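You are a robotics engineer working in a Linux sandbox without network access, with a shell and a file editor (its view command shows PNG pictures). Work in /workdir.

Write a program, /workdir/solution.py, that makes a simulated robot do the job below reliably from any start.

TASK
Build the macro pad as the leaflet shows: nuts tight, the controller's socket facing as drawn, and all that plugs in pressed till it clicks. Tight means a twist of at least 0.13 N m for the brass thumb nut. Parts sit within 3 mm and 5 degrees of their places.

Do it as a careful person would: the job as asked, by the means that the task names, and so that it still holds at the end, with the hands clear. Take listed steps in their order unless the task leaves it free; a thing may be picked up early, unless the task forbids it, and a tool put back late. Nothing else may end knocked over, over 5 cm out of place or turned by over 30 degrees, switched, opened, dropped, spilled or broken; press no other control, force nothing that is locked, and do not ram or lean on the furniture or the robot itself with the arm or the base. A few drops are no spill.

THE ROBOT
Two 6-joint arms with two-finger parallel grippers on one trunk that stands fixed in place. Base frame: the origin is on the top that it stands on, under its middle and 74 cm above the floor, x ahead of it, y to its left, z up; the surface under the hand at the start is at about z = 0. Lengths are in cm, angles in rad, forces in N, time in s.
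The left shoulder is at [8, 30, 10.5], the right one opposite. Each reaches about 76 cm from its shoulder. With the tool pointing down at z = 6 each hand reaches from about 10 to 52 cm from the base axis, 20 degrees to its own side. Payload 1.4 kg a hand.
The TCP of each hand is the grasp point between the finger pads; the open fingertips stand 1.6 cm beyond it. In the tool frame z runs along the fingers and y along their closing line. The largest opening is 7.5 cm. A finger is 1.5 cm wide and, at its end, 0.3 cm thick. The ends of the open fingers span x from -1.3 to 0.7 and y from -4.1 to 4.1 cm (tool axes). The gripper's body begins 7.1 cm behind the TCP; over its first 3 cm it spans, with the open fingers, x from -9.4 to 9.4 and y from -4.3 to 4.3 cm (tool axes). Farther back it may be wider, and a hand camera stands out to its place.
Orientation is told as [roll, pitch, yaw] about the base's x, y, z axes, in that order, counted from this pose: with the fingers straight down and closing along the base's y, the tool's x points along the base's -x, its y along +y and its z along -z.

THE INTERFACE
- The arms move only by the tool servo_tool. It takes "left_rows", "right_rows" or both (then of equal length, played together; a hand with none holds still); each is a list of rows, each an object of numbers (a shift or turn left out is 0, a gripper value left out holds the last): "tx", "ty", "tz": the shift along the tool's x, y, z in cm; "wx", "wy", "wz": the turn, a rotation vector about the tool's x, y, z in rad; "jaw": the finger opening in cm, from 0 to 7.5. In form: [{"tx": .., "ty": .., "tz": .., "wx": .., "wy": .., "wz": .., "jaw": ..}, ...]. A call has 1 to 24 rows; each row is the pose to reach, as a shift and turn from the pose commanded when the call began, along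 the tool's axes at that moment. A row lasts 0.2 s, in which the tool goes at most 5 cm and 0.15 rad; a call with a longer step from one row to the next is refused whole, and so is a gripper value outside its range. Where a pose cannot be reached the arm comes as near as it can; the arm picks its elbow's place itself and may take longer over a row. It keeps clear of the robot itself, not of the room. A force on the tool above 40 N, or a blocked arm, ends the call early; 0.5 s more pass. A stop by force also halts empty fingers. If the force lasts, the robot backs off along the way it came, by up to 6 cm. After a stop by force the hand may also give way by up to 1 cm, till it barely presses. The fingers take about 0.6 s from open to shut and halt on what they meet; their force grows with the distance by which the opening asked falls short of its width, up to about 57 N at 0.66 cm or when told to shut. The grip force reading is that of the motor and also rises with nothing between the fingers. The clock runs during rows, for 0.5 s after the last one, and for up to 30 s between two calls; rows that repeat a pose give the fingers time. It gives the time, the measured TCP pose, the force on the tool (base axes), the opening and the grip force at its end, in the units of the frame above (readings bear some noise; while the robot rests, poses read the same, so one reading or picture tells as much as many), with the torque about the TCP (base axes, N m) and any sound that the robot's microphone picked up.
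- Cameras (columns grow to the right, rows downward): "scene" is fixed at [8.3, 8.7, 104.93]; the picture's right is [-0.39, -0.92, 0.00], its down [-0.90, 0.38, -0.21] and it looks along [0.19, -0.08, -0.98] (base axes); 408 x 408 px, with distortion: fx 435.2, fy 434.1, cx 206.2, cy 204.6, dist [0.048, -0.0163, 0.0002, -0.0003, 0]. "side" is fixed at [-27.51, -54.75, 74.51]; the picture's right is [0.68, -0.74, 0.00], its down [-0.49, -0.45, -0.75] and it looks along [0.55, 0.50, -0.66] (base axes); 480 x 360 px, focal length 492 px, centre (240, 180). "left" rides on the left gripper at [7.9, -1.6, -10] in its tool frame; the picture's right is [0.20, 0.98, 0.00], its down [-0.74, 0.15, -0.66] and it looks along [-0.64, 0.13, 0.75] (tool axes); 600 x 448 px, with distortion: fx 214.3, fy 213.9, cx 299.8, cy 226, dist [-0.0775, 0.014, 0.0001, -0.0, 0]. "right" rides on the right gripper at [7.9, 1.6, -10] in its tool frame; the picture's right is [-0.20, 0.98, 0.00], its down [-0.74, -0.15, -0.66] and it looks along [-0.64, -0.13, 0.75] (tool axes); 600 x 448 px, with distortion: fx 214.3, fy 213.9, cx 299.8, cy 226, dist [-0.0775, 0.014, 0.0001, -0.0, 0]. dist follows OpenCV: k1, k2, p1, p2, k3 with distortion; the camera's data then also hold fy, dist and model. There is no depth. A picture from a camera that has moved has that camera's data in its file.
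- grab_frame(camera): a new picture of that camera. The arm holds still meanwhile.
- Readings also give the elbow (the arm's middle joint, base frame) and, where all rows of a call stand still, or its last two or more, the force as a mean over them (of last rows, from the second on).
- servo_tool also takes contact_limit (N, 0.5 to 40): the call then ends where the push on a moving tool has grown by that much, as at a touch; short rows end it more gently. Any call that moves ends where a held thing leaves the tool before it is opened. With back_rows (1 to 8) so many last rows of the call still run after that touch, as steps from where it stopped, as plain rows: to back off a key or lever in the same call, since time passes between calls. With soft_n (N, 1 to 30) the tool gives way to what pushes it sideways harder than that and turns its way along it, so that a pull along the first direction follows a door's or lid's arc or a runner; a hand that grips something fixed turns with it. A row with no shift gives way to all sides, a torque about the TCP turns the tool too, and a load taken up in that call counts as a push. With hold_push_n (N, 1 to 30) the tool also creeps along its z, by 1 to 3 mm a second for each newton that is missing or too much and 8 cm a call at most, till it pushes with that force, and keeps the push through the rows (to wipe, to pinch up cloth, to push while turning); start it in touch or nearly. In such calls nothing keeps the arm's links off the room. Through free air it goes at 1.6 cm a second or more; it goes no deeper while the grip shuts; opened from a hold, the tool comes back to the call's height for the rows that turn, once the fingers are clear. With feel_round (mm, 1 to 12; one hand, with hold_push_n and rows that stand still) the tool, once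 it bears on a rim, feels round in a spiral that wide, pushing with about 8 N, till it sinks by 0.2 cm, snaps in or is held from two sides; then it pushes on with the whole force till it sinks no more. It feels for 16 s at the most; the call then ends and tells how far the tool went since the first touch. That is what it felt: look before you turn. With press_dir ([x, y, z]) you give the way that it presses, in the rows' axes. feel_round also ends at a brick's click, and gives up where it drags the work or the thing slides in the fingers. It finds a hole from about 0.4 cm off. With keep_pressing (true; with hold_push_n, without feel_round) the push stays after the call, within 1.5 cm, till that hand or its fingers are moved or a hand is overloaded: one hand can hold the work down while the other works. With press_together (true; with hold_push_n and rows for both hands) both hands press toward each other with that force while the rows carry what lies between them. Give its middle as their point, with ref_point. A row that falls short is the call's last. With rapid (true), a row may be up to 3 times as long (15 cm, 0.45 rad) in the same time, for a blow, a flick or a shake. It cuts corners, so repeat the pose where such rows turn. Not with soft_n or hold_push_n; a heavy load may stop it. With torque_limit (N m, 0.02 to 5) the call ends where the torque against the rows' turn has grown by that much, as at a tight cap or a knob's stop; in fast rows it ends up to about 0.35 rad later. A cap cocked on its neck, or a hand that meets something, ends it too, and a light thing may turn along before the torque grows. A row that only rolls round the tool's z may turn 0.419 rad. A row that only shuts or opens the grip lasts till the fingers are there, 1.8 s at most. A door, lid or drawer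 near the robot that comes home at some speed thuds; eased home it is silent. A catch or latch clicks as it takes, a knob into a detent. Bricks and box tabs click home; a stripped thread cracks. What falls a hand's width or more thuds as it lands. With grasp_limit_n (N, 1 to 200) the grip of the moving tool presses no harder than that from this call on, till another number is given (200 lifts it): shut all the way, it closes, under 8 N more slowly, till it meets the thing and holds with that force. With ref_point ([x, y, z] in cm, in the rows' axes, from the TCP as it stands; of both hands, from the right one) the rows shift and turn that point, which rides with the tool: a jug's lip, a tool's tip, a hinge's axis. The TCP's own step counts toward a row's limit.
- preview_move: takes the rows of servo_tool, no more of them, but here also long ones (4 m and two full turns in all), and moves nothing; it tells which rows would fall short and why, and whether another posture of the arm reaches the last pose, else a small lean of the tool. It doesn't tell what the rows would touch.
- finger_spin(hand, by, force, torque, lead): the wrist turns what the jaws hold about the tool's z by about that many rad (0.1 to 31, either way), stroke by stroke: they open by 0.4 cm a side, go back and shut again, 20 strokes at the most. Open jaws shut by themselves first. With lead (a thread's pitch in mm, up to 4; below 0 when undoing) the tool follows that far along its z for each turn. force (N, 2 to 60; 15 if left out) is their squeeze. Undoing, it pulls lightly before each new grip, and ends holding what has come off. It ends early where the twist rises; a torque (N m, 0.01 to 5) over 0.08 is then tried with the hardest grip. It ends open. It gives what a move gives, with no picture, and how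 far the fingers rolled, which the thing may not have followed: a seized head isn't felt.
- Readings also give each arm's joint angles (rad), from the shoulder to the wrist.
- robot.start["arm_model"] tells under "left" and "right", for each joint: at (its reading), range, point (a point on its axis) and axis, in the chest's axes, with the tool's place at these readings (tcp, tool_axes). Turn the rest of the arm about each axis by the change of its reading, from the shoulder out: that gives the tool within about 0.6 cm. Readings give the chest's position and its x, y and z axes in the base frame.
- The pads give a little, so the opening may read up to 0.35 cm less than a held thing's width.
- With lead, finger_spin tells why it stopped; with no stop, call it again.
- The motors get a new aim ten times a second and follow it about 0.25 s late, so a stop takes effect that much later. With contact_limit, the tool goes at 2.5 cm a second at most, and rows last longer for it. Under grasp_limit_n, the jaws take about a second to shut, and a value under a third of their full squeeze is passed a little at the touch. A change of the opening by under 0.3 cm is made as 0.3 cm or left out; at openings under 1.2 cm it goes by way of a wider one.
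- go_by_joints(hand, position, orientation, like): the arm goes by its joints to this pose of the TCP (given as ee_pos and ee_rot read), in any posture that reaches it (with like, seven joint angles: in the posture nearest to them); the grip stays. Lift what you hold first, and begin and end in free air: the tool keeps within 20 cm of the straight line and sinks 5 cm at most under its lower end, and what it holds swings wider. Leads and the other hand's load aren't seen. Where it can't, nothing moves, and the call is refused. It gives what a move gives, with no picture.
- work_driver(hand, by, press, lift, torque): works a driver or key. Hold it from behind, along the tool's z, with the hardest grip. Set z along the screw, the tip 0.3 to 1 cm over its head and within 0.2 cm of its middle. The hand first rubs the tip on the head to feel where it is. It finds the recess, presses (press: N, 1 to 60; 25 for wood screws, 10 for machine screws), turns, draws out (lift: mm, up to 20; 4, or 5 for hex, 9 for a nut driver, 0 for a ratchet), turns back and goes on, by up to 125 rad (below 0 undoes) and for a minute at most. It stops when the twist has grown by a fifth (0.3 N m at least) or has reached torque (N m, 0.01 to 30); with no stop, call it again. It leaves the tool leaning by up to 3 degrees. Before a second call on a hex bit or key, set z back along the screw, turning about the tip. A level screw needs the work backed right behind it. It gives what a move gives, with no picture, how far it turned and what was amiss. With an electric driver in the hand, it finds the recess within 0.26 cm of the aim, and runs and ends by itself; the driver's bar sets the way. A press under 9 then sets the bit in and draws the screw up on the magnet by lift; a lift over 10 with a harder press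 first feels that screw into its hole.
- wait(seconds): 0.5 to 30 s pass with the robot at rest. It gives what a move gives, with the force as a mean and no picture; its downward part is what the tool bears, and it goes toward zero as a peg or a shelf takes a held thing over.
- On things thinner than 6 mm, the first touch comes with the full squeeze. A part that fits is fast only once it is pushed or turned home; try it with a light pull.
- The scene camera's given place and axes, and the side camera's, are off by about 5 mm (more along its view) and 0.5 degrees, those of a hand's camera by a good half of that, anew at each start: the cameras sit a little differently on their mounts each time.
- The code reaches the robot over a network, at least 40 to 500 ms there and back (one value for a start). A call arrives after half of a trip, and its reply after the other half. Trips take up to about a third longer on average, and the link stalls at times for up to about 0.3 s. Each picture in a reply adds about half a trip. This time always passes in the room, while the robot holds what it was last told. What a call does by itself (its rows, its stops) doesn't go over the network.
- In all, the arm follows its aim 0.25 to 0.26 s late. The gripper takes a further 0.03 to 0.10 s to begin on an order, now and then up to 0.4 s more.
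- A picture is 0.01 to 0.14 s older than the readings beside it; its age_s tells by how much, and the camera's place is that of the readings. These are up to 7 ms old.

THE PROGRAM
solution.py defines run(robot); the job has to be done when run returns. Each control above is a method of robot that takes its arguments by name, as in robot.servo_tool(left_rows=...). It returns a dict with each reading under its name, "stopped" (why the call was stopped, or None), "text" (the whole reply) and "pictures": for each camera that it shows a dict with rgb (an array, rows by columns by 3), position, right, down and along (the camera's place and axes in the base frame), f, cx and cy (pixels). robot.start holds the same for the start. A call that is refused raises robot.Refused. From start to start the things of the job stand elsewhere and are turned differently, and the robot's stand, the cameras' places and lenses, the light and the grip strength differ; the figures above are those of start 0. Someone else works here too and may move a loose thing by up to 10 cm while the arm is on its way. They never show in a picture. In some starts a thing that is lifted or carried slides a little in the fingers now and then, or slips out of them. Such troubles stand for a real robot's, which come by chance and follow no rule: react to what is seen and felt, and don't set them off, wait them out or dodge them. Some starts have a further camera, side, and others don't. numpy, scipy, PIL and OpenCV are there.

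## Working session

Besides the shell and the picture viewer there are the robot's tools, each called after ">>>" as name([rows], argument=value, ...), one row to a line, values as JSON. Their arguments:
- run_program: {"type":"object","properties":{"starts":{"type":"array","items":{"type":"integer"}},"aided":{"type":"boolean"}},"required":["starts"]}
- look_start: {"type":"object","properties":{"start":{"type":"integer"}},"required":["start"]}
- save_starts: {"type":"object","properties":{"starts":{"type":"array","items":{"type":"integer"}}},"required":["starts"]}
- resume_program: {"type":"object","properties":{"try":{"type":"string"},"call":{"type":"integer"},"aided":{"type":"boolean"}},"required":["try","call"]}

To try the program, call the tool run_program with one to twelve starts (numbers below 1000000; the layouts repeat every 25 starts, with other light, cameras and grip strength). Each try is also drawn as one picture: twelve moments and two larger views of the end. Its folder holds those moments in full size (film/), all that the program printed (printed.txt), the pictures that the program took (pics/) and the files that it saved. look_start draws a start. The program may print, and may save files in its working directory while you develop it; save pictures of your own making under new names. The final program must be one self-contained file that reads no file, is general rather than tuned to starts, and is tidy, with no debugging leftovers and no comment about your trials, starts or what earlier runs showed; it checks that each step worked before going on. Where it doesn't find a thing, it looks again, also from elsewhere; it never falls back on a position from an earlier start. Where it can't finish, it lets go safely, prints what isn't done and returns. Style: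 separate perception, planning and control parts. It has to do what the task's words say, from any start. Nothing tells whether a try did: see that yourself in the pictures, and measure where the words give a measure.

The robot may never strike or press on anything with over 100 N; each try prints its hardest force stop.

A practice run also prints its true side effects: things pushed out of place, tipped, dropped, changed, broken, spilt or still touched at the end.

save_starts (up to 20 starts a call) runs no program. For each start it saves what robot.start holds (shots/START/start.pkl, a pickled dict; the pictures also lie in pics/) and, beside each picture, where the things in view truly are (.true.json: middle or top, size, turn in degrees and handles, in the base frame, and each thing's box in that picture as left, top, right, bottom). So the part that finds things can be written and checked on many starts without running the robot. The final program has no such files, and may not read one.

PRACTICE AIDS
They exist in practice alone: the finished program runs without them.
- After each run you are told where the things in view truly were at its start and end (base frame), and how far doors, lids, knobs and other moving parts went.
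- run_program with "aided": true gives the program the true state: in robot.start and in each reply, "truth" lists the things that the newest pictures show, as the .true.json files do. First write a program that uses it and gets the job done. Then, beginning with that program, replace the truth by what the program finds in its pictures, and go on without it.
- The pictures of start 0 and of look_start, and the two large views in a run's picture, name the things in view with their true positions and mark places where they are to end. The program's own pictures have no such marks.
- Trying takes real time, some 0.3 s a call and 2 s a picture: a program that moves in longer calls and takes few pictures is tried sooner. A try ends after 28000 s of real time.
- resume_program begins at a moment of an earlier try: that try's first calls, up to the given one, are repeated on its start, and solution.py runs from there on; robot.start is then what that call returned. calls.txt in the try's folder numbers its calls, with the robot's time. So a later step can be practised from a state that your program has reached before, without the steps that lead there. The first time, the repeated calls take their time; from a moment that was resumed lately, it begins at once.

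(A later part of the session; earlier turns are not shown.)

>>> run_program(starts=[124,125,126,127,128,129,130,131,132,133,134,135], aided=false)

```text
start 124: the program ran to its end; ended at 1267 s after 824 calls; force stops 0; side effects: none; picture: runs/071_start124/film.png
truly, at the start (base frame, cm): macro pad base middle [15.8, -15.2, 1.6], turned -10.0 degrees; cork sheet middle [39.6, -8.0, 1.3], turned -90.0 degrees; green circuit board middle [35.8, -36.1, 2.4], turned 173.0 degrees; white spacer middle [39.8, -31.3, 1.3], turned -91.0 degrees; macro pad switch plate middle [27.1, 11.3, 1.4], turned -90.0 degrees; orange top frame middle [37.8, 15.3, 0.8], turned -90.0 degrees; brass thumb nut middle [34.0, -39.5, 0.7], turned 174.0 degrees; brass thumb nut middle [24.4, -5.7, 0.7], turned 151.0 degrees; blue controller board middle [31.0, -11.6, 0.6], turned 22.0 degrees; small display middle [45.7, -0.5, 0.5], turned -176.0 degrees; red key switch middle [32.6, -44.4, 0.8], turned -102.0 degrees; yellow key switch middle [27.6, -29.1, 0.8], turned 98.0 degrees; green key switch middle [18.8, -7.7, 0.8], turned 70.0 degrees; blue key switch middle [30.6, -32.5, 0.8], turned 172.0 degrees; red keycap middle [9.0, 13.8, 0.6], turned 148.0 degrees; yellow keycap middle [16.6, 0.1, 0.6], turned -50.0 degrees
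truly, at the end (base frame, cm): macro pad base middle [18.8, -14.2, 1.6], turned -27.0 degrees; cork sheet middle [18.8, -14.2, 1.0], turned -27.0 degrees; green circuit board middle [18.8, -14.2, 2.1], turned 153.0 degrees; white spacer middle [18.8, -14.2, 1.4], turned -27.0 degrees; macro pad switch plate middle [18.8, -14.2, 1.6], turned 153.0 degrees; orange top frame middle [18.8, -14.2, 1.9], turned -27.0 degrees; brass thumb nut middle [26.6, -18.2, 2.7], turned -92.0 degrees; brass thumb nut middle [10.9, -10.2, 2.7], turned -144.0 degrees; blue controller board middle [23.9, -16.9, 1.8], turned 153.0 degrees; small display middle [23.9, -16.8, 2.6], turned -28.0 degrees; red key switch middle [21.7, -15.6, 2.0], turned 63.0 degrees; yellow key switch middle [20.0, -14.8, 2.0], turned -117.0 degrees; green key switch middle [18.3, -13.9, 2.0], turned 153.0 degrees; blue key switch middle [16.6, -13.0, 2.0], turned -28.0 degrees; red keycap middle [21.7, -15.6, 3.0], turned -27.0 degrees; yellow keycap middle [20.0, -14.8, 3.0], turned -28.0 degrees
The macro pad is built.

start 125: the program ran to its end; ended at 1344 s after 878 calls; force stops 0; side effects: none; picture: runs/071_start125/film.png
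truly, at the start (base frame, cm): macro pad base middle [16.6, -5.4, 1.6], turned 5.0 degrees; cork sheet middle [39.6, -8.0, 1.3], turned -90.0 degrees; green circuit board middle [28.8, -26.6, 2.4], turned -23.0 degrees; white spacer middle [39.1, -31.6, 1.3], turned -87.0 degrees; macro pad switch plate middle [24.5, 13.0, 1.4], turned -87.0 degrees; orange top frame middle [39.6, 15.5, 1.4], turned -90.0 degrees; brass thumb nut middle [46.7, -38.0, 0.7], turned -114.0 degrees; brass thumb nut middle [30.6, 11.4, 0.7], turned 44.0 degrees; blue controller board middle [28.1, -15.5, 0.6], turned -151.0 degrees; small display middle [7.1, 9.0, 0.5], turned 38.0 degrees; red key switch middle [46.5, -28.1, 0.8], turned 164.0 degrees; yellow key switch middle [21.0, -17.4, 0.8], turned 162.0 degrees; green key switch middle [31.6, 3.0, 0.8], turned -57.0 degrees; blue key switch middle [33.3, -10.3, 0.8], turned -74.0 degrees; red keycap middle [17.5, 5.0, 0.6], turned 142.0 degrees; yellow keycap middle [33.3, -2.3, 0.6], turned 136.0 degrees
truly, at the end (base frame, cm): macro pad base middle [16.9, -5.8, 1.6], turned 33.0 degrees; cork sheet middle [16.9, -5.9, 1.0], turned -148.0 degrees; green circuit board middle [16.9, -5.8, 2.1], turned -148.0 degrees; white spacer middle [16.9, -5.8, 1.4], turned 32.0 degrees; macro pad switch plate middle [16.9, -5.8, 1.6], turned -148.0 degrees; orange top frame middle [16.9, -5.8, 1.9], turned 32.0 degrees; brass thumb nut middle [24.3, -1.1, 2.7], turned 31.0 degrees; brass thumb nut middle [9.5, -10.6, 2.7], turned 144.0 degrees; blue controller board middle [21.8, -2.7, 1.8], turned -147.0 degrees; small display middle [21.8, -2.7, 2.6], turned -148.0 degrees; red key switch middle [19.7, -4.1, 2.0], turned -58.0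 degrees; yellow key switch middle [18.1, -5.1, 2.0], turned -148.0 degrees; green key switch middle [16.5, -6.1, 2.0], turned 122.0 degrees; blue key switch middle [14.9, -7.1, 2.0], turned -57.0 degrees; red keycap middle [19.7, -4.1, 3.0], turned 122.0 degrees; yellow keycap middle [18.1, -5.1, 3.0], turned -58.0 degrees
Trouble: the base has slipped.
The macro pad is built.

start 126: the program ran to its end; ended at 1202 s after 805 calls; force stops 0; side effects: none; picture: runs/071_start126/film.png
truly, at the start (base frame, cm): macro pad base middle [24.2, -38.0, 1.6], turned -90.0 degrees; cork sheet middle [39.6, -38.0, 1.3], turned -90.0 degrees; green circuit board middle [9.4, -57.4, 1.7], turned -27.0 degrees; white spacer middle [39.1, -61.6, 1.3], turned -88.0 degrees; macro pad switch plate middle [22.8, -13.6, 1.4], turned -89.0 degrees; orange top frame middle [39.6, -14.5, 1.4], turned -90.0 degrees; brass thumb nut middle [30.1, -34.1, 0.7], turned -126.0 degrees; brass thumb nut middle [31.0, -17.6, 0.7], turned 25.0 degrees; blue controller board middle [5.6, -52.1, 0.6], turned 99.0 degrees; small display middle [30.5, -63.3, 0.5], turned -53.0 degrees; red key switch middle [28.7, -21.8, 0.8], turned -55.0 degrees; yellow key switch middle [33.4, -42.1, 0.8], turned 131.0 degrees; green key switch middle [17.6, -40.5, 0.8], turned -159.0 degrees; blue key switch middle [24.0, -61.4, 0.8], turned 139.0 degrees; red keycap middle [15.6, -10.4, 0.6], turned -38.0 degrees; yellow keycap middle [31.6, -28.7, 0.6], turned 50.0 degrees
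truly, at the end (base frame, cm): macro pad base middle [23.8, -37.9, 1.6], turned -91.0 degrees; cork sheet middle [23.8, -37.9, 1.0], turned -91.0 degrees; green circuit board middle [23.8, -37.8, 2.1], turned 89.0 degrees; white spacer middle [23.8, -37.9, 1.4], turned -91.0 degrees; macro pad switch plate middle [23.8, -37.9, 1.6], turned 89.0 degrees; orange top frame middle [23.8, -37.8, 1.9], turned -91.0 degrees; brass thumb nut middle [23.6, -46.7, 2.7], turned -100.0 degrees; brass thumb nut middle [24.0, -29.1, 2.7], turned 157.0 degrees; blue controller board middle [23.6, -43.6, 1.8], turned 89.0 degrees; small display middle [23.7, -43.6, 2.6], turned -92.0 degrees; red key switch middle [23.7, -41.1, 2.0], turned -2.0 degrees; yellow key switch middle [23.8, -39.2, 2.0], turned -92.0 degrees; green key switch middle [23.8, -37.3, 2.0], turned -91.0 degrees; blue key switch middle [23.8, -35.4, 2.0], turned 179.0 degrees; red keycap middle [23.7, -41.1, 3.0], turned -89.0 degrees; yellow keycap middle [23.8, -39.2, 3.0], turned 178.0 degrees
Trouble: the fingers have missed the green keycap.
The macro pad is built.

start 127: the program ran to its end; ended at 1399 s after 867 calls; force stops 0; side effects: none; picture: runs/071_start127/film.png
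truly, at the start (base frame, cm): macro pad base middle [17.9, -14.3, 1.6], turned 34.0 degrees; cork sheet middle [39.6, -18.0, 1.3], turned -90.0 degrees; green circuit board middle [28.2, -40.3, 2.2], turned 83.0 degrees; white spacer middle [39.6, -41.5, 1.3], turned -90.0 degrees; macro pad switch plate middle [24.4, 5.4, 1.4], turned -96.0 degrees; orange top frame middle [39.6, 5.5, 1.4], turned -90.0 degrees; brass thumb nut middle [33.0, -18.9, 0.7], turned 175.0 degrees; brass thumb nut middle [31.6, -1.3, 0.7], turned 152.0 degrees; blue controller board middle [47.4, -27.4, 0.6], turned 164.0 degrees; small display middle [47.4, -17.1, 0.5], turned -174.0 degrees; red key switch middle [47.2, -39.0, 0.8], turned 153.0 degrees; yellow key switch middle [34.4, -39.8, 0.8], turned -174.0 degrees; green key switch middle [2.7, -10.1, 0.8], turned -123.0 degrees; red keycap middle [31.0, 8.0, 0.6], turned 57.0 degrees; yellow keycap middle [32.6, -10.2, 0.6], turned 76.0 degrees; green keycap middle [56.0, 6.6, 0.6], turned -137.0 degrees
truly, at the end (base frame, cm): macro pad base middle [18.1, -11.0, 1.6], turned 4.0 degrees; cork sheet middle [18.2, -11.0, 1.0], turned -176.0 degrees; green circuit board middle [18.2, -11.0, 2.1], turned -176.0 degrees; white spacer middle [18.2, -11.0, 1.4], turned -176.0 degrees; macro pad switch plate middle [18.1, -11.0, 1.6], turned -176.0 degrees; orange top frame middle [18.1, -11.0, 1.9], turned -176.0 degrees; brass thumb nut middle [9.4, -11.6, 2.7], turned 24.0 degrees; brass thumb nut middle [26.9, -10.5, 2.7], turned -62.0 degrees; blue controller board middle [24.0, -10.7, 1.8], turned -176.0 degrees; small display middle [24.0, -10.6, 2.6], turned -176.0 degrees; red key switch middle [21.4, -10.8, 2.0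], turned -87.0 degrees; yellow key switch middle [19.5, -10.9, 2.0], turned 93.0 degrees; blue key switch middle [15.7, -11.1, 2.0], turned 93.0 degrees; red keycap middle [21.4, -10.8, 3.0], turned -177.0 degrees; yellow keycap middle [19.5, -10.9, 3.0], turned 4.0 degrees; green keycap middle [17.6, -11.0, 3.0], turned 3.0 degrees
Trouble: something beside the display is in the fingers' way.
Trouble: the blue switch has slipped.
The macro pad is built.

start 128: the program ran to its end; ended at 1373 s after 943 calls; force stops 0; side effects: none; picture: runs/071_start128/film.png
truly, at the start (base frame, cm): macro pad base middle [12.3, -12.4, 1.6], turned -19.0 degrees; cork sheet middle [39.6, -18.0, 1.3], turned -90.0 degrees; green circuit board middle [16.6, -30.1, 1.1], turned 96.0 degrees; white spacer middle [42.1, -41.5, 0.8], turned -86.0 degrees; macro pad switch plate middle [24.1, 5.2, 1.4], turned -88.0 degrees; orange top frame middle [39.6, 5.5, 1.4], turned -90.0 degrees; brass thumb nut middle [16.8, -49.7, 0.7], turned 168.0 degrees; brass thumb nut middle [9.7, -0.9, 0.7], turned 87.0 degrees; blue controller board middle [15.4, 11.7, 0.6], turned 152.0 degrees; small display middle [22.2, -28.2, 0.5], turned -180.0 degrees; red key switch middle [32.8, -25.6, 0.8], turned 64.0 degrees; yellow key switch middle [32.9, -44.8, 0.8], turned -109.0 degrees; green key switch middle [27.8, -38.4, 0.8], turned -87.0 degrees; blue key switch middle [35.0, -30.8, 0.8], turned 156.0 degrees; red keycap middle [31.9, 12.7, 0.6], turned -19.0 degrees; yellow keycap middle [30.0, -16.5, 0.6], turned 2.0 degrees
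truly, at the end (base frame, cm): macro pad base middle [19.2, -13.9, 1.6], turned -53.0 degrees; cork sheet middle [19.2, -13.9, 1.0], turned -53.0 degrees; green circuit board middle [19.2, -13.9, 2.1], turned 127.0 degrees; white spacer middle [19.2, -13.8, 1.4], turned -53.0 degrees; macro pad switch plate middle [19.2, -13.8, 1.6], turned 127.0 degrees; orange top frame middle [19.2, -13.9, 1.9], turned -53.0 degrees; brass thumb nut middle [24.5, -20.9, 2.7], turned -143.0 degrees; brass thumb nut middle [13.9, -6.8, 2.7], turned 23.0 degrees; blue controller board middle [22.6, -18.5, 1.8], turned 127.0 degrees; small display middle [22.7, -18.5, 2.6], turned -53.0 degrees; red key switch middle [21.2, -16.4, 2.0], turned 127.0 degrees; yellow key switch middle [20.0, -14.9, 2.0], turned 37.0 degrees; green key switch middle [18.9, -13.4, 2.0], turned -52.0 degrees; blue key switch middle [17.7, -11.9, 2.0], turned -53.0 degrees; red keycap middle [21.2, -16.4, 3.0], turned -51.0 degrees; yellow keycap middle [20.0, -14.9, 3.0], turned 127.0 degrees
Trouble: something beside the blue keycap is in the fingers' way.
The macro pad is built.

start 129: the program ran to its end; ended at 540 s after 347 calls; force stops 0; side effects: none; picture: runs/071_start129/film.png
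truly, at the start (base frame, cm): macro pad base middle [24.2, -38.0, 1.6], turned -90.0 degrees; cork sheet middle [38.3, -38.7, 1.3], turned -87.0 degrees; green circuit board middle [26.6, -66.8, 2.3], turned -19.0 degrees; white spacer middle [39.6, -61.5, 1.3], turned -90.0 degrees; macro pad switch plate middle [23.9, -14.7, 1.4], turned -87.0 degrees; orange top frame middle [37.2, -15.1, 1.4], turned -80.0 degrees; brass thumb nut middle [31.6, -41.9, 0.7], turned -157.0 degrees; brass thumb nut middle [44.9, -15.4, 0.7], turned -163.0 degrees; blue controller board middle [33.2, -54.4, 0.6], turned -173.0 degrees; small display middle [45.6, -55.7, 0.5], turned 35.0 degrees; red key switch middle [17.0, -40.1, 0.8], turned -153.0 degrees; yellow key switch middle [12.0, -56.3, 0.8], turned 144.0 degrees; green key switch middle [13.6, -48.8, 0.8], turned -49.0 degrees; blue key switch middle [31.0, -30.1, 0.8], turned 64.0 degrees; red keycap middle [10.5, -20.4, 0.6], turned 30.0 degrees; green keycap middle [15.9, -5.5, 0.6], turned -137.0 degrees
truly, at the end (base frame, cm): macro pad base middle [24.2, -38.0, 1.6], turned -90.0 degrees; cork sheet middle [5.9, -52.5, 0.1], turned 90.0 degrees; green circuit board middle [5.9, -52.8, 1.3], turned -92.0 degrees; white spacer middle [39.6, -61.5, 1.3], turned -90.0 degrees; macro pad switch plate middle [23.9, -14.7, 1.4], turned -87.0 degrees; orange top frame middle [37.2, -15.1, 1.4], turned -80.0 degrees; brass thumb nut middle [31.6, -41.9, 0.7], turned -157.0 degrees; brass thumb nut middle [44.9, -15.4, 0.7], turned -163.0 degrees; blue controller board middle [33.2, -54.4, 0.6], turned -173.0 degrees; small display middle [45.6, -55.7, 0.5], turned 35.0 degrees; red key switch middle [15.5, -34.3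, 0.8], turned -150.0 degrees; yellow key switch middle [12.0, -56.3, 0.8], turned 144.0 degrees; green key switch middle [13.6, -48.8, 0.8], turned -49.0 degrees; blue key switch middle [31.0, -30.1, 0.8], turned 64.0 degrees; red keycap middle [16.3, -12.7, 0.6], turned 32.0 degrees; green keycap middle [15.9, -5.5, 0.6], turned -137.0 degrees
Trouble: the circuit board does not lie flat on the stack.
Trouble: the pad is not where it was.
Trouble: the cork sheet is not to be seen.
Trouble: the cork sheet is not to be seen.
Trouble: the cork sheet is not to be seen.
Trouble: the cork sheet is not to be seen.
Trouble: the pad is not where it was.
Could not lay the circuit board: the pad is not where it was.
Not done: lay the circuit board; lay the spacer; lay the switch plate; lay the top frame; look for the small parts; start the first nut; tighten the first nut; start the second nut; tighten the second nut; plug in the controller; plug in the display; plug in the red switch; plug in the yellow switch; plug in the green switch; plug in the blue switch; plug in the red keycap; plug in the yellow keycap; plug in the green keycap; plug in the blue keycap; plug in the knob

start 130: the program ran to its end; ended at 1240 s after 770 calls; force stops 0; side effects: none; picture: runs/071_start130/film.png
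truly, at the start (base frame, cm): macro pad base middle [14.3, -1.0, 1.6], turned 78.0 degrees; cork sheet middle [39.7, -8.3, 1.3], turned -96.0 degrees; green circuit board middle [29.5, -26.9, 2.4], turned 0.0 degrees; white spacer middle [39.6, -31.5, 1.3], turned -90.0 degrees; macro pad switch plate middle [24.2, 15.5, 1.4], turned -90.0 degrees; orange top frame middle [39.1, 15.2, 1.4], turned -92.0 degrees; brass thumb nut middle [32.2, -17.1, 0.7], turned 9.0 degrees; brass thumb nut middle [32.2, 1.5, 0.7], turned -26.0 degrees; blue controller board middle [27.6, -10.8, 0.6], turned -148.0 degrees; small display middle [44.3, -34.7, 0.5], turned -118.0 degrees; red key switch middle [18.5, -28.8, 0.8], turned -87.0 degrees; yellow key switch middle [33.7, -34.6, 0.8], turned -26.0 degrees; green key switch middle [23.5, -40.7, 0.8], turned 173.0 degrees; blue key switch middle [16.6, -19.0, 0.8], turned -131.0 degrees; red keycap middle [26.6, -1.6, 0.6], turned 136.0 degrees; yellow keycap middle [27.8, -5.6, 0.6], turned 79.0 degrees
truly, at the end (base frame, cm): macro pad base middle [14.2, -1.1, 1.6], turned 77.0 degrees; cork sheet middle [14.2, -1.1, 1.0], turned -103.0 degrees; green circuit board middle [14.2, -1.1, 2.1], turned -103.0 degrees; white spacer middle [14.3, -1.1, 1.3], turned 77.0 degrees; macro pad switch plate middle [14.2, -1.1, 1.6], turned -103.0 degrees; orange top frame middle [14.2, -1.1, 1.9], turned 77.0 degrees; brass thumb nut middle [12.2, -9.7, 2.7], turned -161.0 degrees; brass thumb nut middle [16.3, 7.4, 2.7], turned -29.0 degrees; blue controller board middle [15.6, 4.6, 1.8], turned -103.0 degrees; small display middle [15.6, 4.6, 2.6], turned 77.0 degrees; red key switch middle [15.0, 2.1, 2.0], turned -104.0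 degrees; yellow key switch middle [14.5, 0.2, 2.0], turned 77.0 degrees; green key switch middle [14.1, -1.6, 2.0], turned -103.0 degrees; red keycap middle [15.0, 2.1, 3.0], turned -11.0 degrees; yellow keycap middle [14.5, 0.2, 3.0], turned -14.0 degrees; green keycap middle [14.1, -1.6, 3.0], turned 166.0 degrees
The macro pad is built.

start 131: the program ran to its end; ended at 1237 s after 862 calls; force stops 0; side effects: none; picture: runs/071_start131/film.png
truly, at the start (base frame, cm): macro pad base middle [24.7, -17.6, 1.6], turned -93.0 degrees; cork sheet middle [39.6, -18.0, 1.3], turned -90.0 degrees; green circuit board middle [37.1, -34.0, 2.5], turned 61.0 degrees; white spacer middle [39.6, -41.5, 1.3], turned -90.0 degrees; macro pad switch plate middle [24.2, 5.5, 1.4], turned -90.0 degrees; orange top frame middle [39.6, 5.5, 1.4], turned -90.0 degrees; brass thumb nut middle [45.9, -50.6, 0.7], turned -139.0 degrees; brass thumb nut middle [33.4, -12.2, 0.7], turned -180.0 degrees; blue controller board middle [5.6, 13.1, 0.6], turned -7.0 degrees; small display middle [16.8, -43.3, 0.5], turned 117.0 degrees; red key switch middle [13.9, -14.3, 0.8], turned -61.0 degrees; yellow key switch middle [50.1, -45.9, 0.8], turned 56.0 degrees; green key switch middle [44.8, -30.8, 0.8], turned -23.0 degrees; blue key switch middle [28.6, -47.7, 0.8], turned -36.0 degrees; red keycap middle [8.7, -3.4, 0.6], turned 95.0 degrees; yellow keycap middle [16.0, -10.6, 0.6], turned 178.0 degrees
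truly, at the end (base frame, cm): macro pad base middle [24.7, -17.5, 1.6], turned -93.0 degrees; cork sheet middle [24.7, -17.5, 1.0], turned -93.0 degrees; green circuit board middle [24.7, -17.5, 2.1], turned -93.0 degrees; white spacer middle [24.7, -17.5, 1.4], turned -93.0 degrees; macro pad switch plate middle [24.7, -17.5, 1.6], turned -93.0 degrees; orange top frame middle [24.7, -17.5, 1.9], turned -93.0 degrees; brass thumb nut middle [25.2, -8.7, 2.7], turned -96.0 degrees; brass thumb nut middle [24.3, -26.3, 2.7], turned -43.0 degrees; blue controller board middle [25.1, -11.7, 1.8], turned -93.0 degrees; small display middle [25.0, -11.7, 2.6], turned -93.0 degrees; red key switch middle [24.9, -14.3, 2.0], turned -3.0 degrees; yellow key switch middle [24.8, -16.2, 2.0], turned 177.0 degrees; green key switch middle [24.7, -18.1, 2.0], turned 177.0 degrees; blue key switch middle [24.6, -20.0, 2.0], turned 87.0 degrees; red keycap middle [24.9, -14.3, 3.0], turned 87.0 degrees; yellow keycap middle [24.8, -16.2, 3.0], turned -93.0 degrees
The macro pad is built.

start 132: the program ran to its end; ended at 1360 s after 924 calls; force stops 0; side effects: none; picture: runs/071_start132/film.png
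truly, at the start (base frame, cm): macro pad base middle [28.7, -27.2, 1.6], turned -83.0 degrees; cork sheet middle [38.0, -27.3, 1.3], turned -93.0 degrees; green circuit board middle [37.6, -33.5, 2.5], turned -91.0 degrees; white spacer middle [37.0, -50.9, 0.8], turned -91.0 degrees; macro pad switch plate middle [24.2, -4.5, 1.4], turned -90.0 degrees; orange top frame middle [38.1, -4.9, 1.4], turned -96.0 degrees; brass thumb nut middle [43.7, -54.4, 0.7], turned -132.0 degrees; brass thumb nut middle [31.4, -9.6, 0.7], turned -31.0 degrees; blue controller board middle [2.8, -12.7, 0.6], turned 81.0 degrees; small display middle [45.2, -61.0, 0.5], turned 131.0 degrees; red key switch middle [20.2, -51.2, 0.8], turned 171.0 degrees; yellow key switch middle [14.6, -36.5, 0.8], turned 48.0 degrees; green key switch middle [44.5, -43.0, 0.8], turned -89.0 degrees; blue key switch middle [29.3, -57.5, 0.8], turned -174.0 degrees; red keycap middle [19.4, -37.2, 0.6], turned 79.0 degrees; yellow keycap middle [44.2, -21.1, 0.6], turned -15.0 degrees
truly, at the end (base frame, cm): macro pad base middle [28.5, -27.3, 1.6], turned -84.0 degrees; cork sheet middle [28.6, -27.4, 1.0], turned -84.0 degrees; green circuit board middle [28.5, -27.4, 2.1], turned 96.0 degrees; white spacer middle [28.5, -27.3, 1.4], turned -84.0 degrees; macro pad switch plate middle [28.5, -27.3, 1.6], turned 96.0 degrees; orange top frame middle [28.6, -27.3, 1.9], turned -84.0 degrees; brass thumb nut middle [29.4, -36.1, 2.7], turned 29.0 degrees; brass thumb nut middle [27.7, -18.6, 2.7], turned 107.0 degrees; blue controller board middle [29.0, -33.1, 1.8], turned 96.0 degrees; small display middle [29.1, -33.1, 2.6], turned -84.0 degrees; red key switch middle [28.9, -30.6, 2.0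], turned 6.0 degrees; yellow key switch middle [28.7, -28.7, 2.0], turned -174.0 degrees; green key switch middle [28.5, -26.8, 2.0], turned -84.0 degrees; blue key switch middle [28.3, -24.9, 2.0], turned -85.0 degrees; red keycap middle [28.9, -30.6, 3.0], turned 96.0 degrees; yellow keycap middle [28.7, -28.7, 3.0], turned 96.0 degrees
Trouble: the switch plate has slipped.
Trouble: something beside the display is in the fingers' way.
The macro pad is built.

start 133: the program ran to its end; ended at 1786 s after 976 calls; force stops 0; side effects: none; picture: runs/071_start133/film.png
truly, at the start (base frame, cm): macro pad base middle [24.2, -9.4, 1.6], turned -99.0 degrees; cork sheet middle [41.1, -7.2, 1.3], turned -84.0 degrees; green circuit board middle [20.2, -32.2, 2.2], turned -78.0 degrees; white spacer middle [39.6, -31.5, 1.3], turned -90.0 degrees; macro pad switch plate middle [24.2, 15.5, 1.4], turned -90.0 degrees; orange top frame middle [38.3, 16.2, 1.4], turned -91.0 degrees; brass thumb nut middle [33.7, -41.5, 0.7], turned 163.0 degrees; brass thumb nut middle [30.8, 19.5, 0.7], turned -93.0 degrees; blue controller board middle [10.5, -8.2, 0.6], turned 92.0 degrees; small display middle [11.0, -0.6, 0.5], turned -5.0 degrees; red key switch middle [16.6, -1.2, 0.8], turned 126.0 degrees; yellow key switch middle [45.1, -39.8, 0.8], turned -51.0 degrees; green key switch middle [29.6, 13.3, 0.8], turned -110.0 degrees; blue key switch middle [50.4, -28.4, 0.8], turned -100.0 degrees; red keycap middle [15.5, 12.2, 0.6], turned 24.0 degrees; yellow keycap middle [46.1, 16.1, 0.6], turned -94.0 degrees
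truly, at the end (base frame, cm): macro pad base middle [24.0, -9.4, 1.6], turned -99.0 degrees; cork sheet middle [24.0, -9.3, 1.0], turned -99.0 degrees; green circuit board middle [24.0, -9.4, 2.1], turned -99.0 degrees; white spacer middle [23.9, -9.3, 1.4], turned -99.0 degrees; macro pad switch plate middle [23.9, -9.3, 1.6], turned -99.0 degrees; orange top frame middle [23.9, -9.3, 1.9], turned -99.0 degrees; brass thumb nut middle [25.3, -0.7, 2.7], turned 30.0 degrees; brass thumb nut middle [22.6, -18.0, 2.7], turned 38.0 degrees; blue controller board middle [24.9, -3.7, 1.8], turned -100.0 degrees; small display middle [24.9, -3.7, 2.6], turned -99.0 degrees; red key switch middle [24.4, -6.1, 2.0], turned -9.0 degrees; yellow key switch middle [24.1, -8.0, 2.0], turned -9.0 degrees; green key switch middle [23.8, -9.9, 2.0], turned -9.0 degrees; red keycap middle [24.4, -6.1, 3.0], turned -10.0 degrees; yellow keycap middle [24.1, -8.0, 3.0], turned -100.0 degrees; green keycap middle [23.8, -9.9, 3.0], turned -99.0 degrees
Trouble: the fingers have missed the blue keycap.
The macro pad is built.

start 134: the program ran to its end; ended at 1149 s after 830 calls; force stops 0; side effects: none; picture: runs/071_start134/film.png
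truly, at the start (base frame, cm): macro pad base middle [24.2, -18.0, 1.6], turned -90.0 degrees; cork sheet middle [39.8, -17.6, 1.3], turned -91.0 degrees; green circuit board middle [37.4, -19.9, 2.5], turned 109.0 degrees; white spacer middle [39.6, -41.5, 1.3], turned -90.0 degrees; macro pad switch plate middle [24.2, 5.5, 1.4], turned -90.0 degrees; orange top frame middle [38.2, 5.0, 1.4], turned -86.0 degrees; brass thumb nut middle [21.2, -43.6, 0.7], turned 13.0 degrees; brass thumb nut middle [30.1, 3.8, 0.7], turned -62.0 degrees; blue controller board middle [31.8, -28.3, 0.6], turned -65.0 degrees; small display middle [38.4, 5.9, 0.5], turned -51.0 degrees; red key switch middle [12.0, -25.6, 0.8], turned 17.0 degrees; yellow key switch middle [44.8, -39.3, 0.8], turned -175.0 degrees; green key switch middle [30.1, -5.8, 0.8], turned -156.0 degrees; blue key switch middle [13.7, -36.4, 0.8], turned 95.0 degrees; red keycap middle [13.8, -8.4, 0.6], turned -76.0 degrees; yellow keycap middle [13.0, 3.0, 0.6], turned 78.0 degrees
truly, at the end (base frame, cm): macro pad base middle [24.1, -18.0, 1.6], turned -90.0 degrees; cork sheet middle [24.0, -18.0, 1.0], turned -90.0 degrees; green circuit board middle [24.1, -17.9, 2.1], turned -91.0 degrees; white spacer middle [24.1, -17.9, 1.4], turned -91.0 degrees; macro pad switch plate middle [24.1, -17.9, 1.6], turned -90.0 degrees; orange top frame middle [24.1, -18.0, 1.9], turned -91.0 degrees; brass thumb nut middle [24.0, -26.8, 2.7], turned -175.0 degrees; brass thumb nut middle [24.1, -9.2, 2.7], turned 21.0 degrees; blue controller board middle [24.2, -12.1, 1.8], turned -90.0 degrees; small display middle [24.1, -12.1, 2.6], turned 89.0 degrees; red key switch middle [24.1, -14.7, 2.0], turned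 89.0 degrees; yellow key switch middle [24.1, -16.6, 2.0], turned -91.0 degrees; green key switch middle [24.1, -18.5, 2.0], turned 179.0 degrees; blue key switch middle [24.1, -20.4, 2.0], turned 0.0 degrees; red keycap middle [24.1, -14.7, 3.0], turned -1.0 degrees; yellow keycap middle [24.1, -16.6, 3.0], turned 89.0 degrees
Trouble: something beside the yellow switch is in the fingers' way.
The macro pad is built.

start 135: the program ran to its end; ended at 1062 s after 756 calls; force stops 0; side effects: none; picture: runs/071_start135/film.png
truly, at the start (base frame, cm): macro pad base middle [24.6, -29.7, 1.6], turned -88.0 degrees; cork sheet middle [39.6, -28.0, 1.3], turned -90.0 degrees; green circuit board middle [15.7, -50.1, 2.0], turned 38.0 degrees; white spacer middle [39.6, -51.5, 1.3], turned -90.0 degrees; macro pad switch plate middle [22.6, -7.4, 1.4], turned -90.0 degrees; orange top frame middle [41.7, -4.9, 1.4], turned -106.0 degrees; brass thumb nut middle [47.2, -50.2, 0.7], turned 61.0 degrees; brass thumb nut middle [3.6, -9.4, 0.7], turned -62.0 degrees; blue controller board middle [17.0, -47.0, 0.6], turned 9.0 degrees; small display middle [32.3, -54.8, 0.5], turned 84.0 degrees; red key switch middle [18.2, -22.0, 0.8], turned -158.0 degrees; yellow key switch middle [32.5, -32.1, 0.8], turned 124.0 degrees; green key switch middle [30.2, -41.1, 0.8], turned 73.0 degrees; blue key switch middle [14.7, -29.3, 0.8], turned -179.0 degrees; red keycap middle [33.9, -36.7, 0.6], turned -78.0 degrees; yellow keycap middle [30.9, -27.5, 0.6], turned -95.0 degrees
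truly, at the end (base frame, cm): macro pad base middle [24.4, -29.6, 1.6], turned -91.0 degrees; cork sheet middle [24.4, -29.5, 1.0], turned -91.0 degrees; green circuit board middle [24.5, -29.6, 2.1], turned 89.0 degrees; white spacer middle [24.4, -29.6, 1.4], turned -91.0 degrees; macro pad switch plate middle [24.4, -29.6, 1.6], turned 89.0 degrees; orange top frame middle [24.4, -29.6, 1.9], turned -91.0 degrees; brass thumb nut middle [24.6, -20.8, 2.7], turned -110.0 degrees; brass thumb nut middle [24.3, -38.4, 2.7], turned -31.0 degrees; blue controller board middle [24.3, -35.4, 1.8], turned 89.0 degrees; small display middle [24.4, -35.4, 2.6], turned -94.0 degrees; red key switch middle [24.4, -32.9, 2.0], turned 179.0 degrees; yellow key switch middle [24.4, -31.0, 2.0], turned 179.0 degrees; green key switch middle [24.4, -29.1, 2.0], turned 89.0 degrees; blue key switch middle [24.5, -27.1, 2.0], turned 179.0 degrees; red keycap middle [24.4, -32.9, 3.0], turned -1.0 degrees; yellow keycap middle [24.4, -31.0, 3.0], turned -1.0 degrees
The macro pad is built.
```

```bash
cd /workdir; cp solution.py solution_D.py
```

```text
(no output)
```

```bash
cd /workdir; ls; cmp solution.py solution_D.py && echo same; wc -l solution.py src/*; ls runs | tail -15; ls runs/071_start129; cat runs/071_start129/printed.txt
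```

```text
__pycache__
build.sh
ck.py
col.py
dev.py
devtail.py
ed.py
fing.py
harness.py
leaf.py
lg.sh
lib.py
mkdev.sh
mkexp.sh
pics
prep.py
rec.py
runs
shots
show.py
snap
solution.py
solution_C.py
solution_D.py
src
src_C
src_D
src_old10
src_old4
src_old5
src_old6
src_old7
src_old8
src_old9
st.py
start0
study1.py
study2.py
study3.py
t.py
t2.py
t2b.py
t3.py
t4.py
t5.py
t6.py
tab.py
tmp
toff.py
toff2.py
tpa.py
tparts.py
tpb.py
tpc.py
tplan.py
v
vw.py
same
  3116 solution.py
    12 src/00_head.py
   106 src/10_geometry.py
   177 src/20_kinematics.py
   204 src/25_kit.py
   256 src/30_view.py
   199 src/32_plates.py
   175 src/33_parts.py
   131 src/34_atlas.py
   276 src/40_scene.py
   200 src/50_room.py
   487 src/55_grasps.py
   169 src/60_arm.py
   350 src/65_handler.py
   374 src/70_job.py
  6232 total
069_start122
069_start123
070_start122
071_start124
071_start125
071_start126
071_start127
071_start128
071_start129
071_start130
071_start131
071_start132
071_start133
071_start134
071_start135
calls.txt
film
film.png
pics
printed.txt
solution.py
Trouble: the circuit board does not lie flat on the stack.
Trouble: the pad is not where it was.
Trouble: the cork sheet is not to be seen.
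Trouble: the cork sheet is not to be seen.
Trouble: the cork sheet is not to be seen.
Trouble: the cork sheet is not to be seen.
Trouble: the pad is not where it was.
Could not lay the circuit board: the pad is not where it was.
Not done: lay the circuit board; lay the spacer; lay the switch plate; lay the top frame; look for the small parts; start the first nut; tighten the first nut; start the second nut; tighten the second nut; plug in the controller; plug in the display; plug in the red switch; plug in the yellow switch; plug in the green switch; plug in the blue switch; plug in the red keycap; plug in the yellow keycap; plug in the green keycap; plug in the blue keycap; plug in the knob
```

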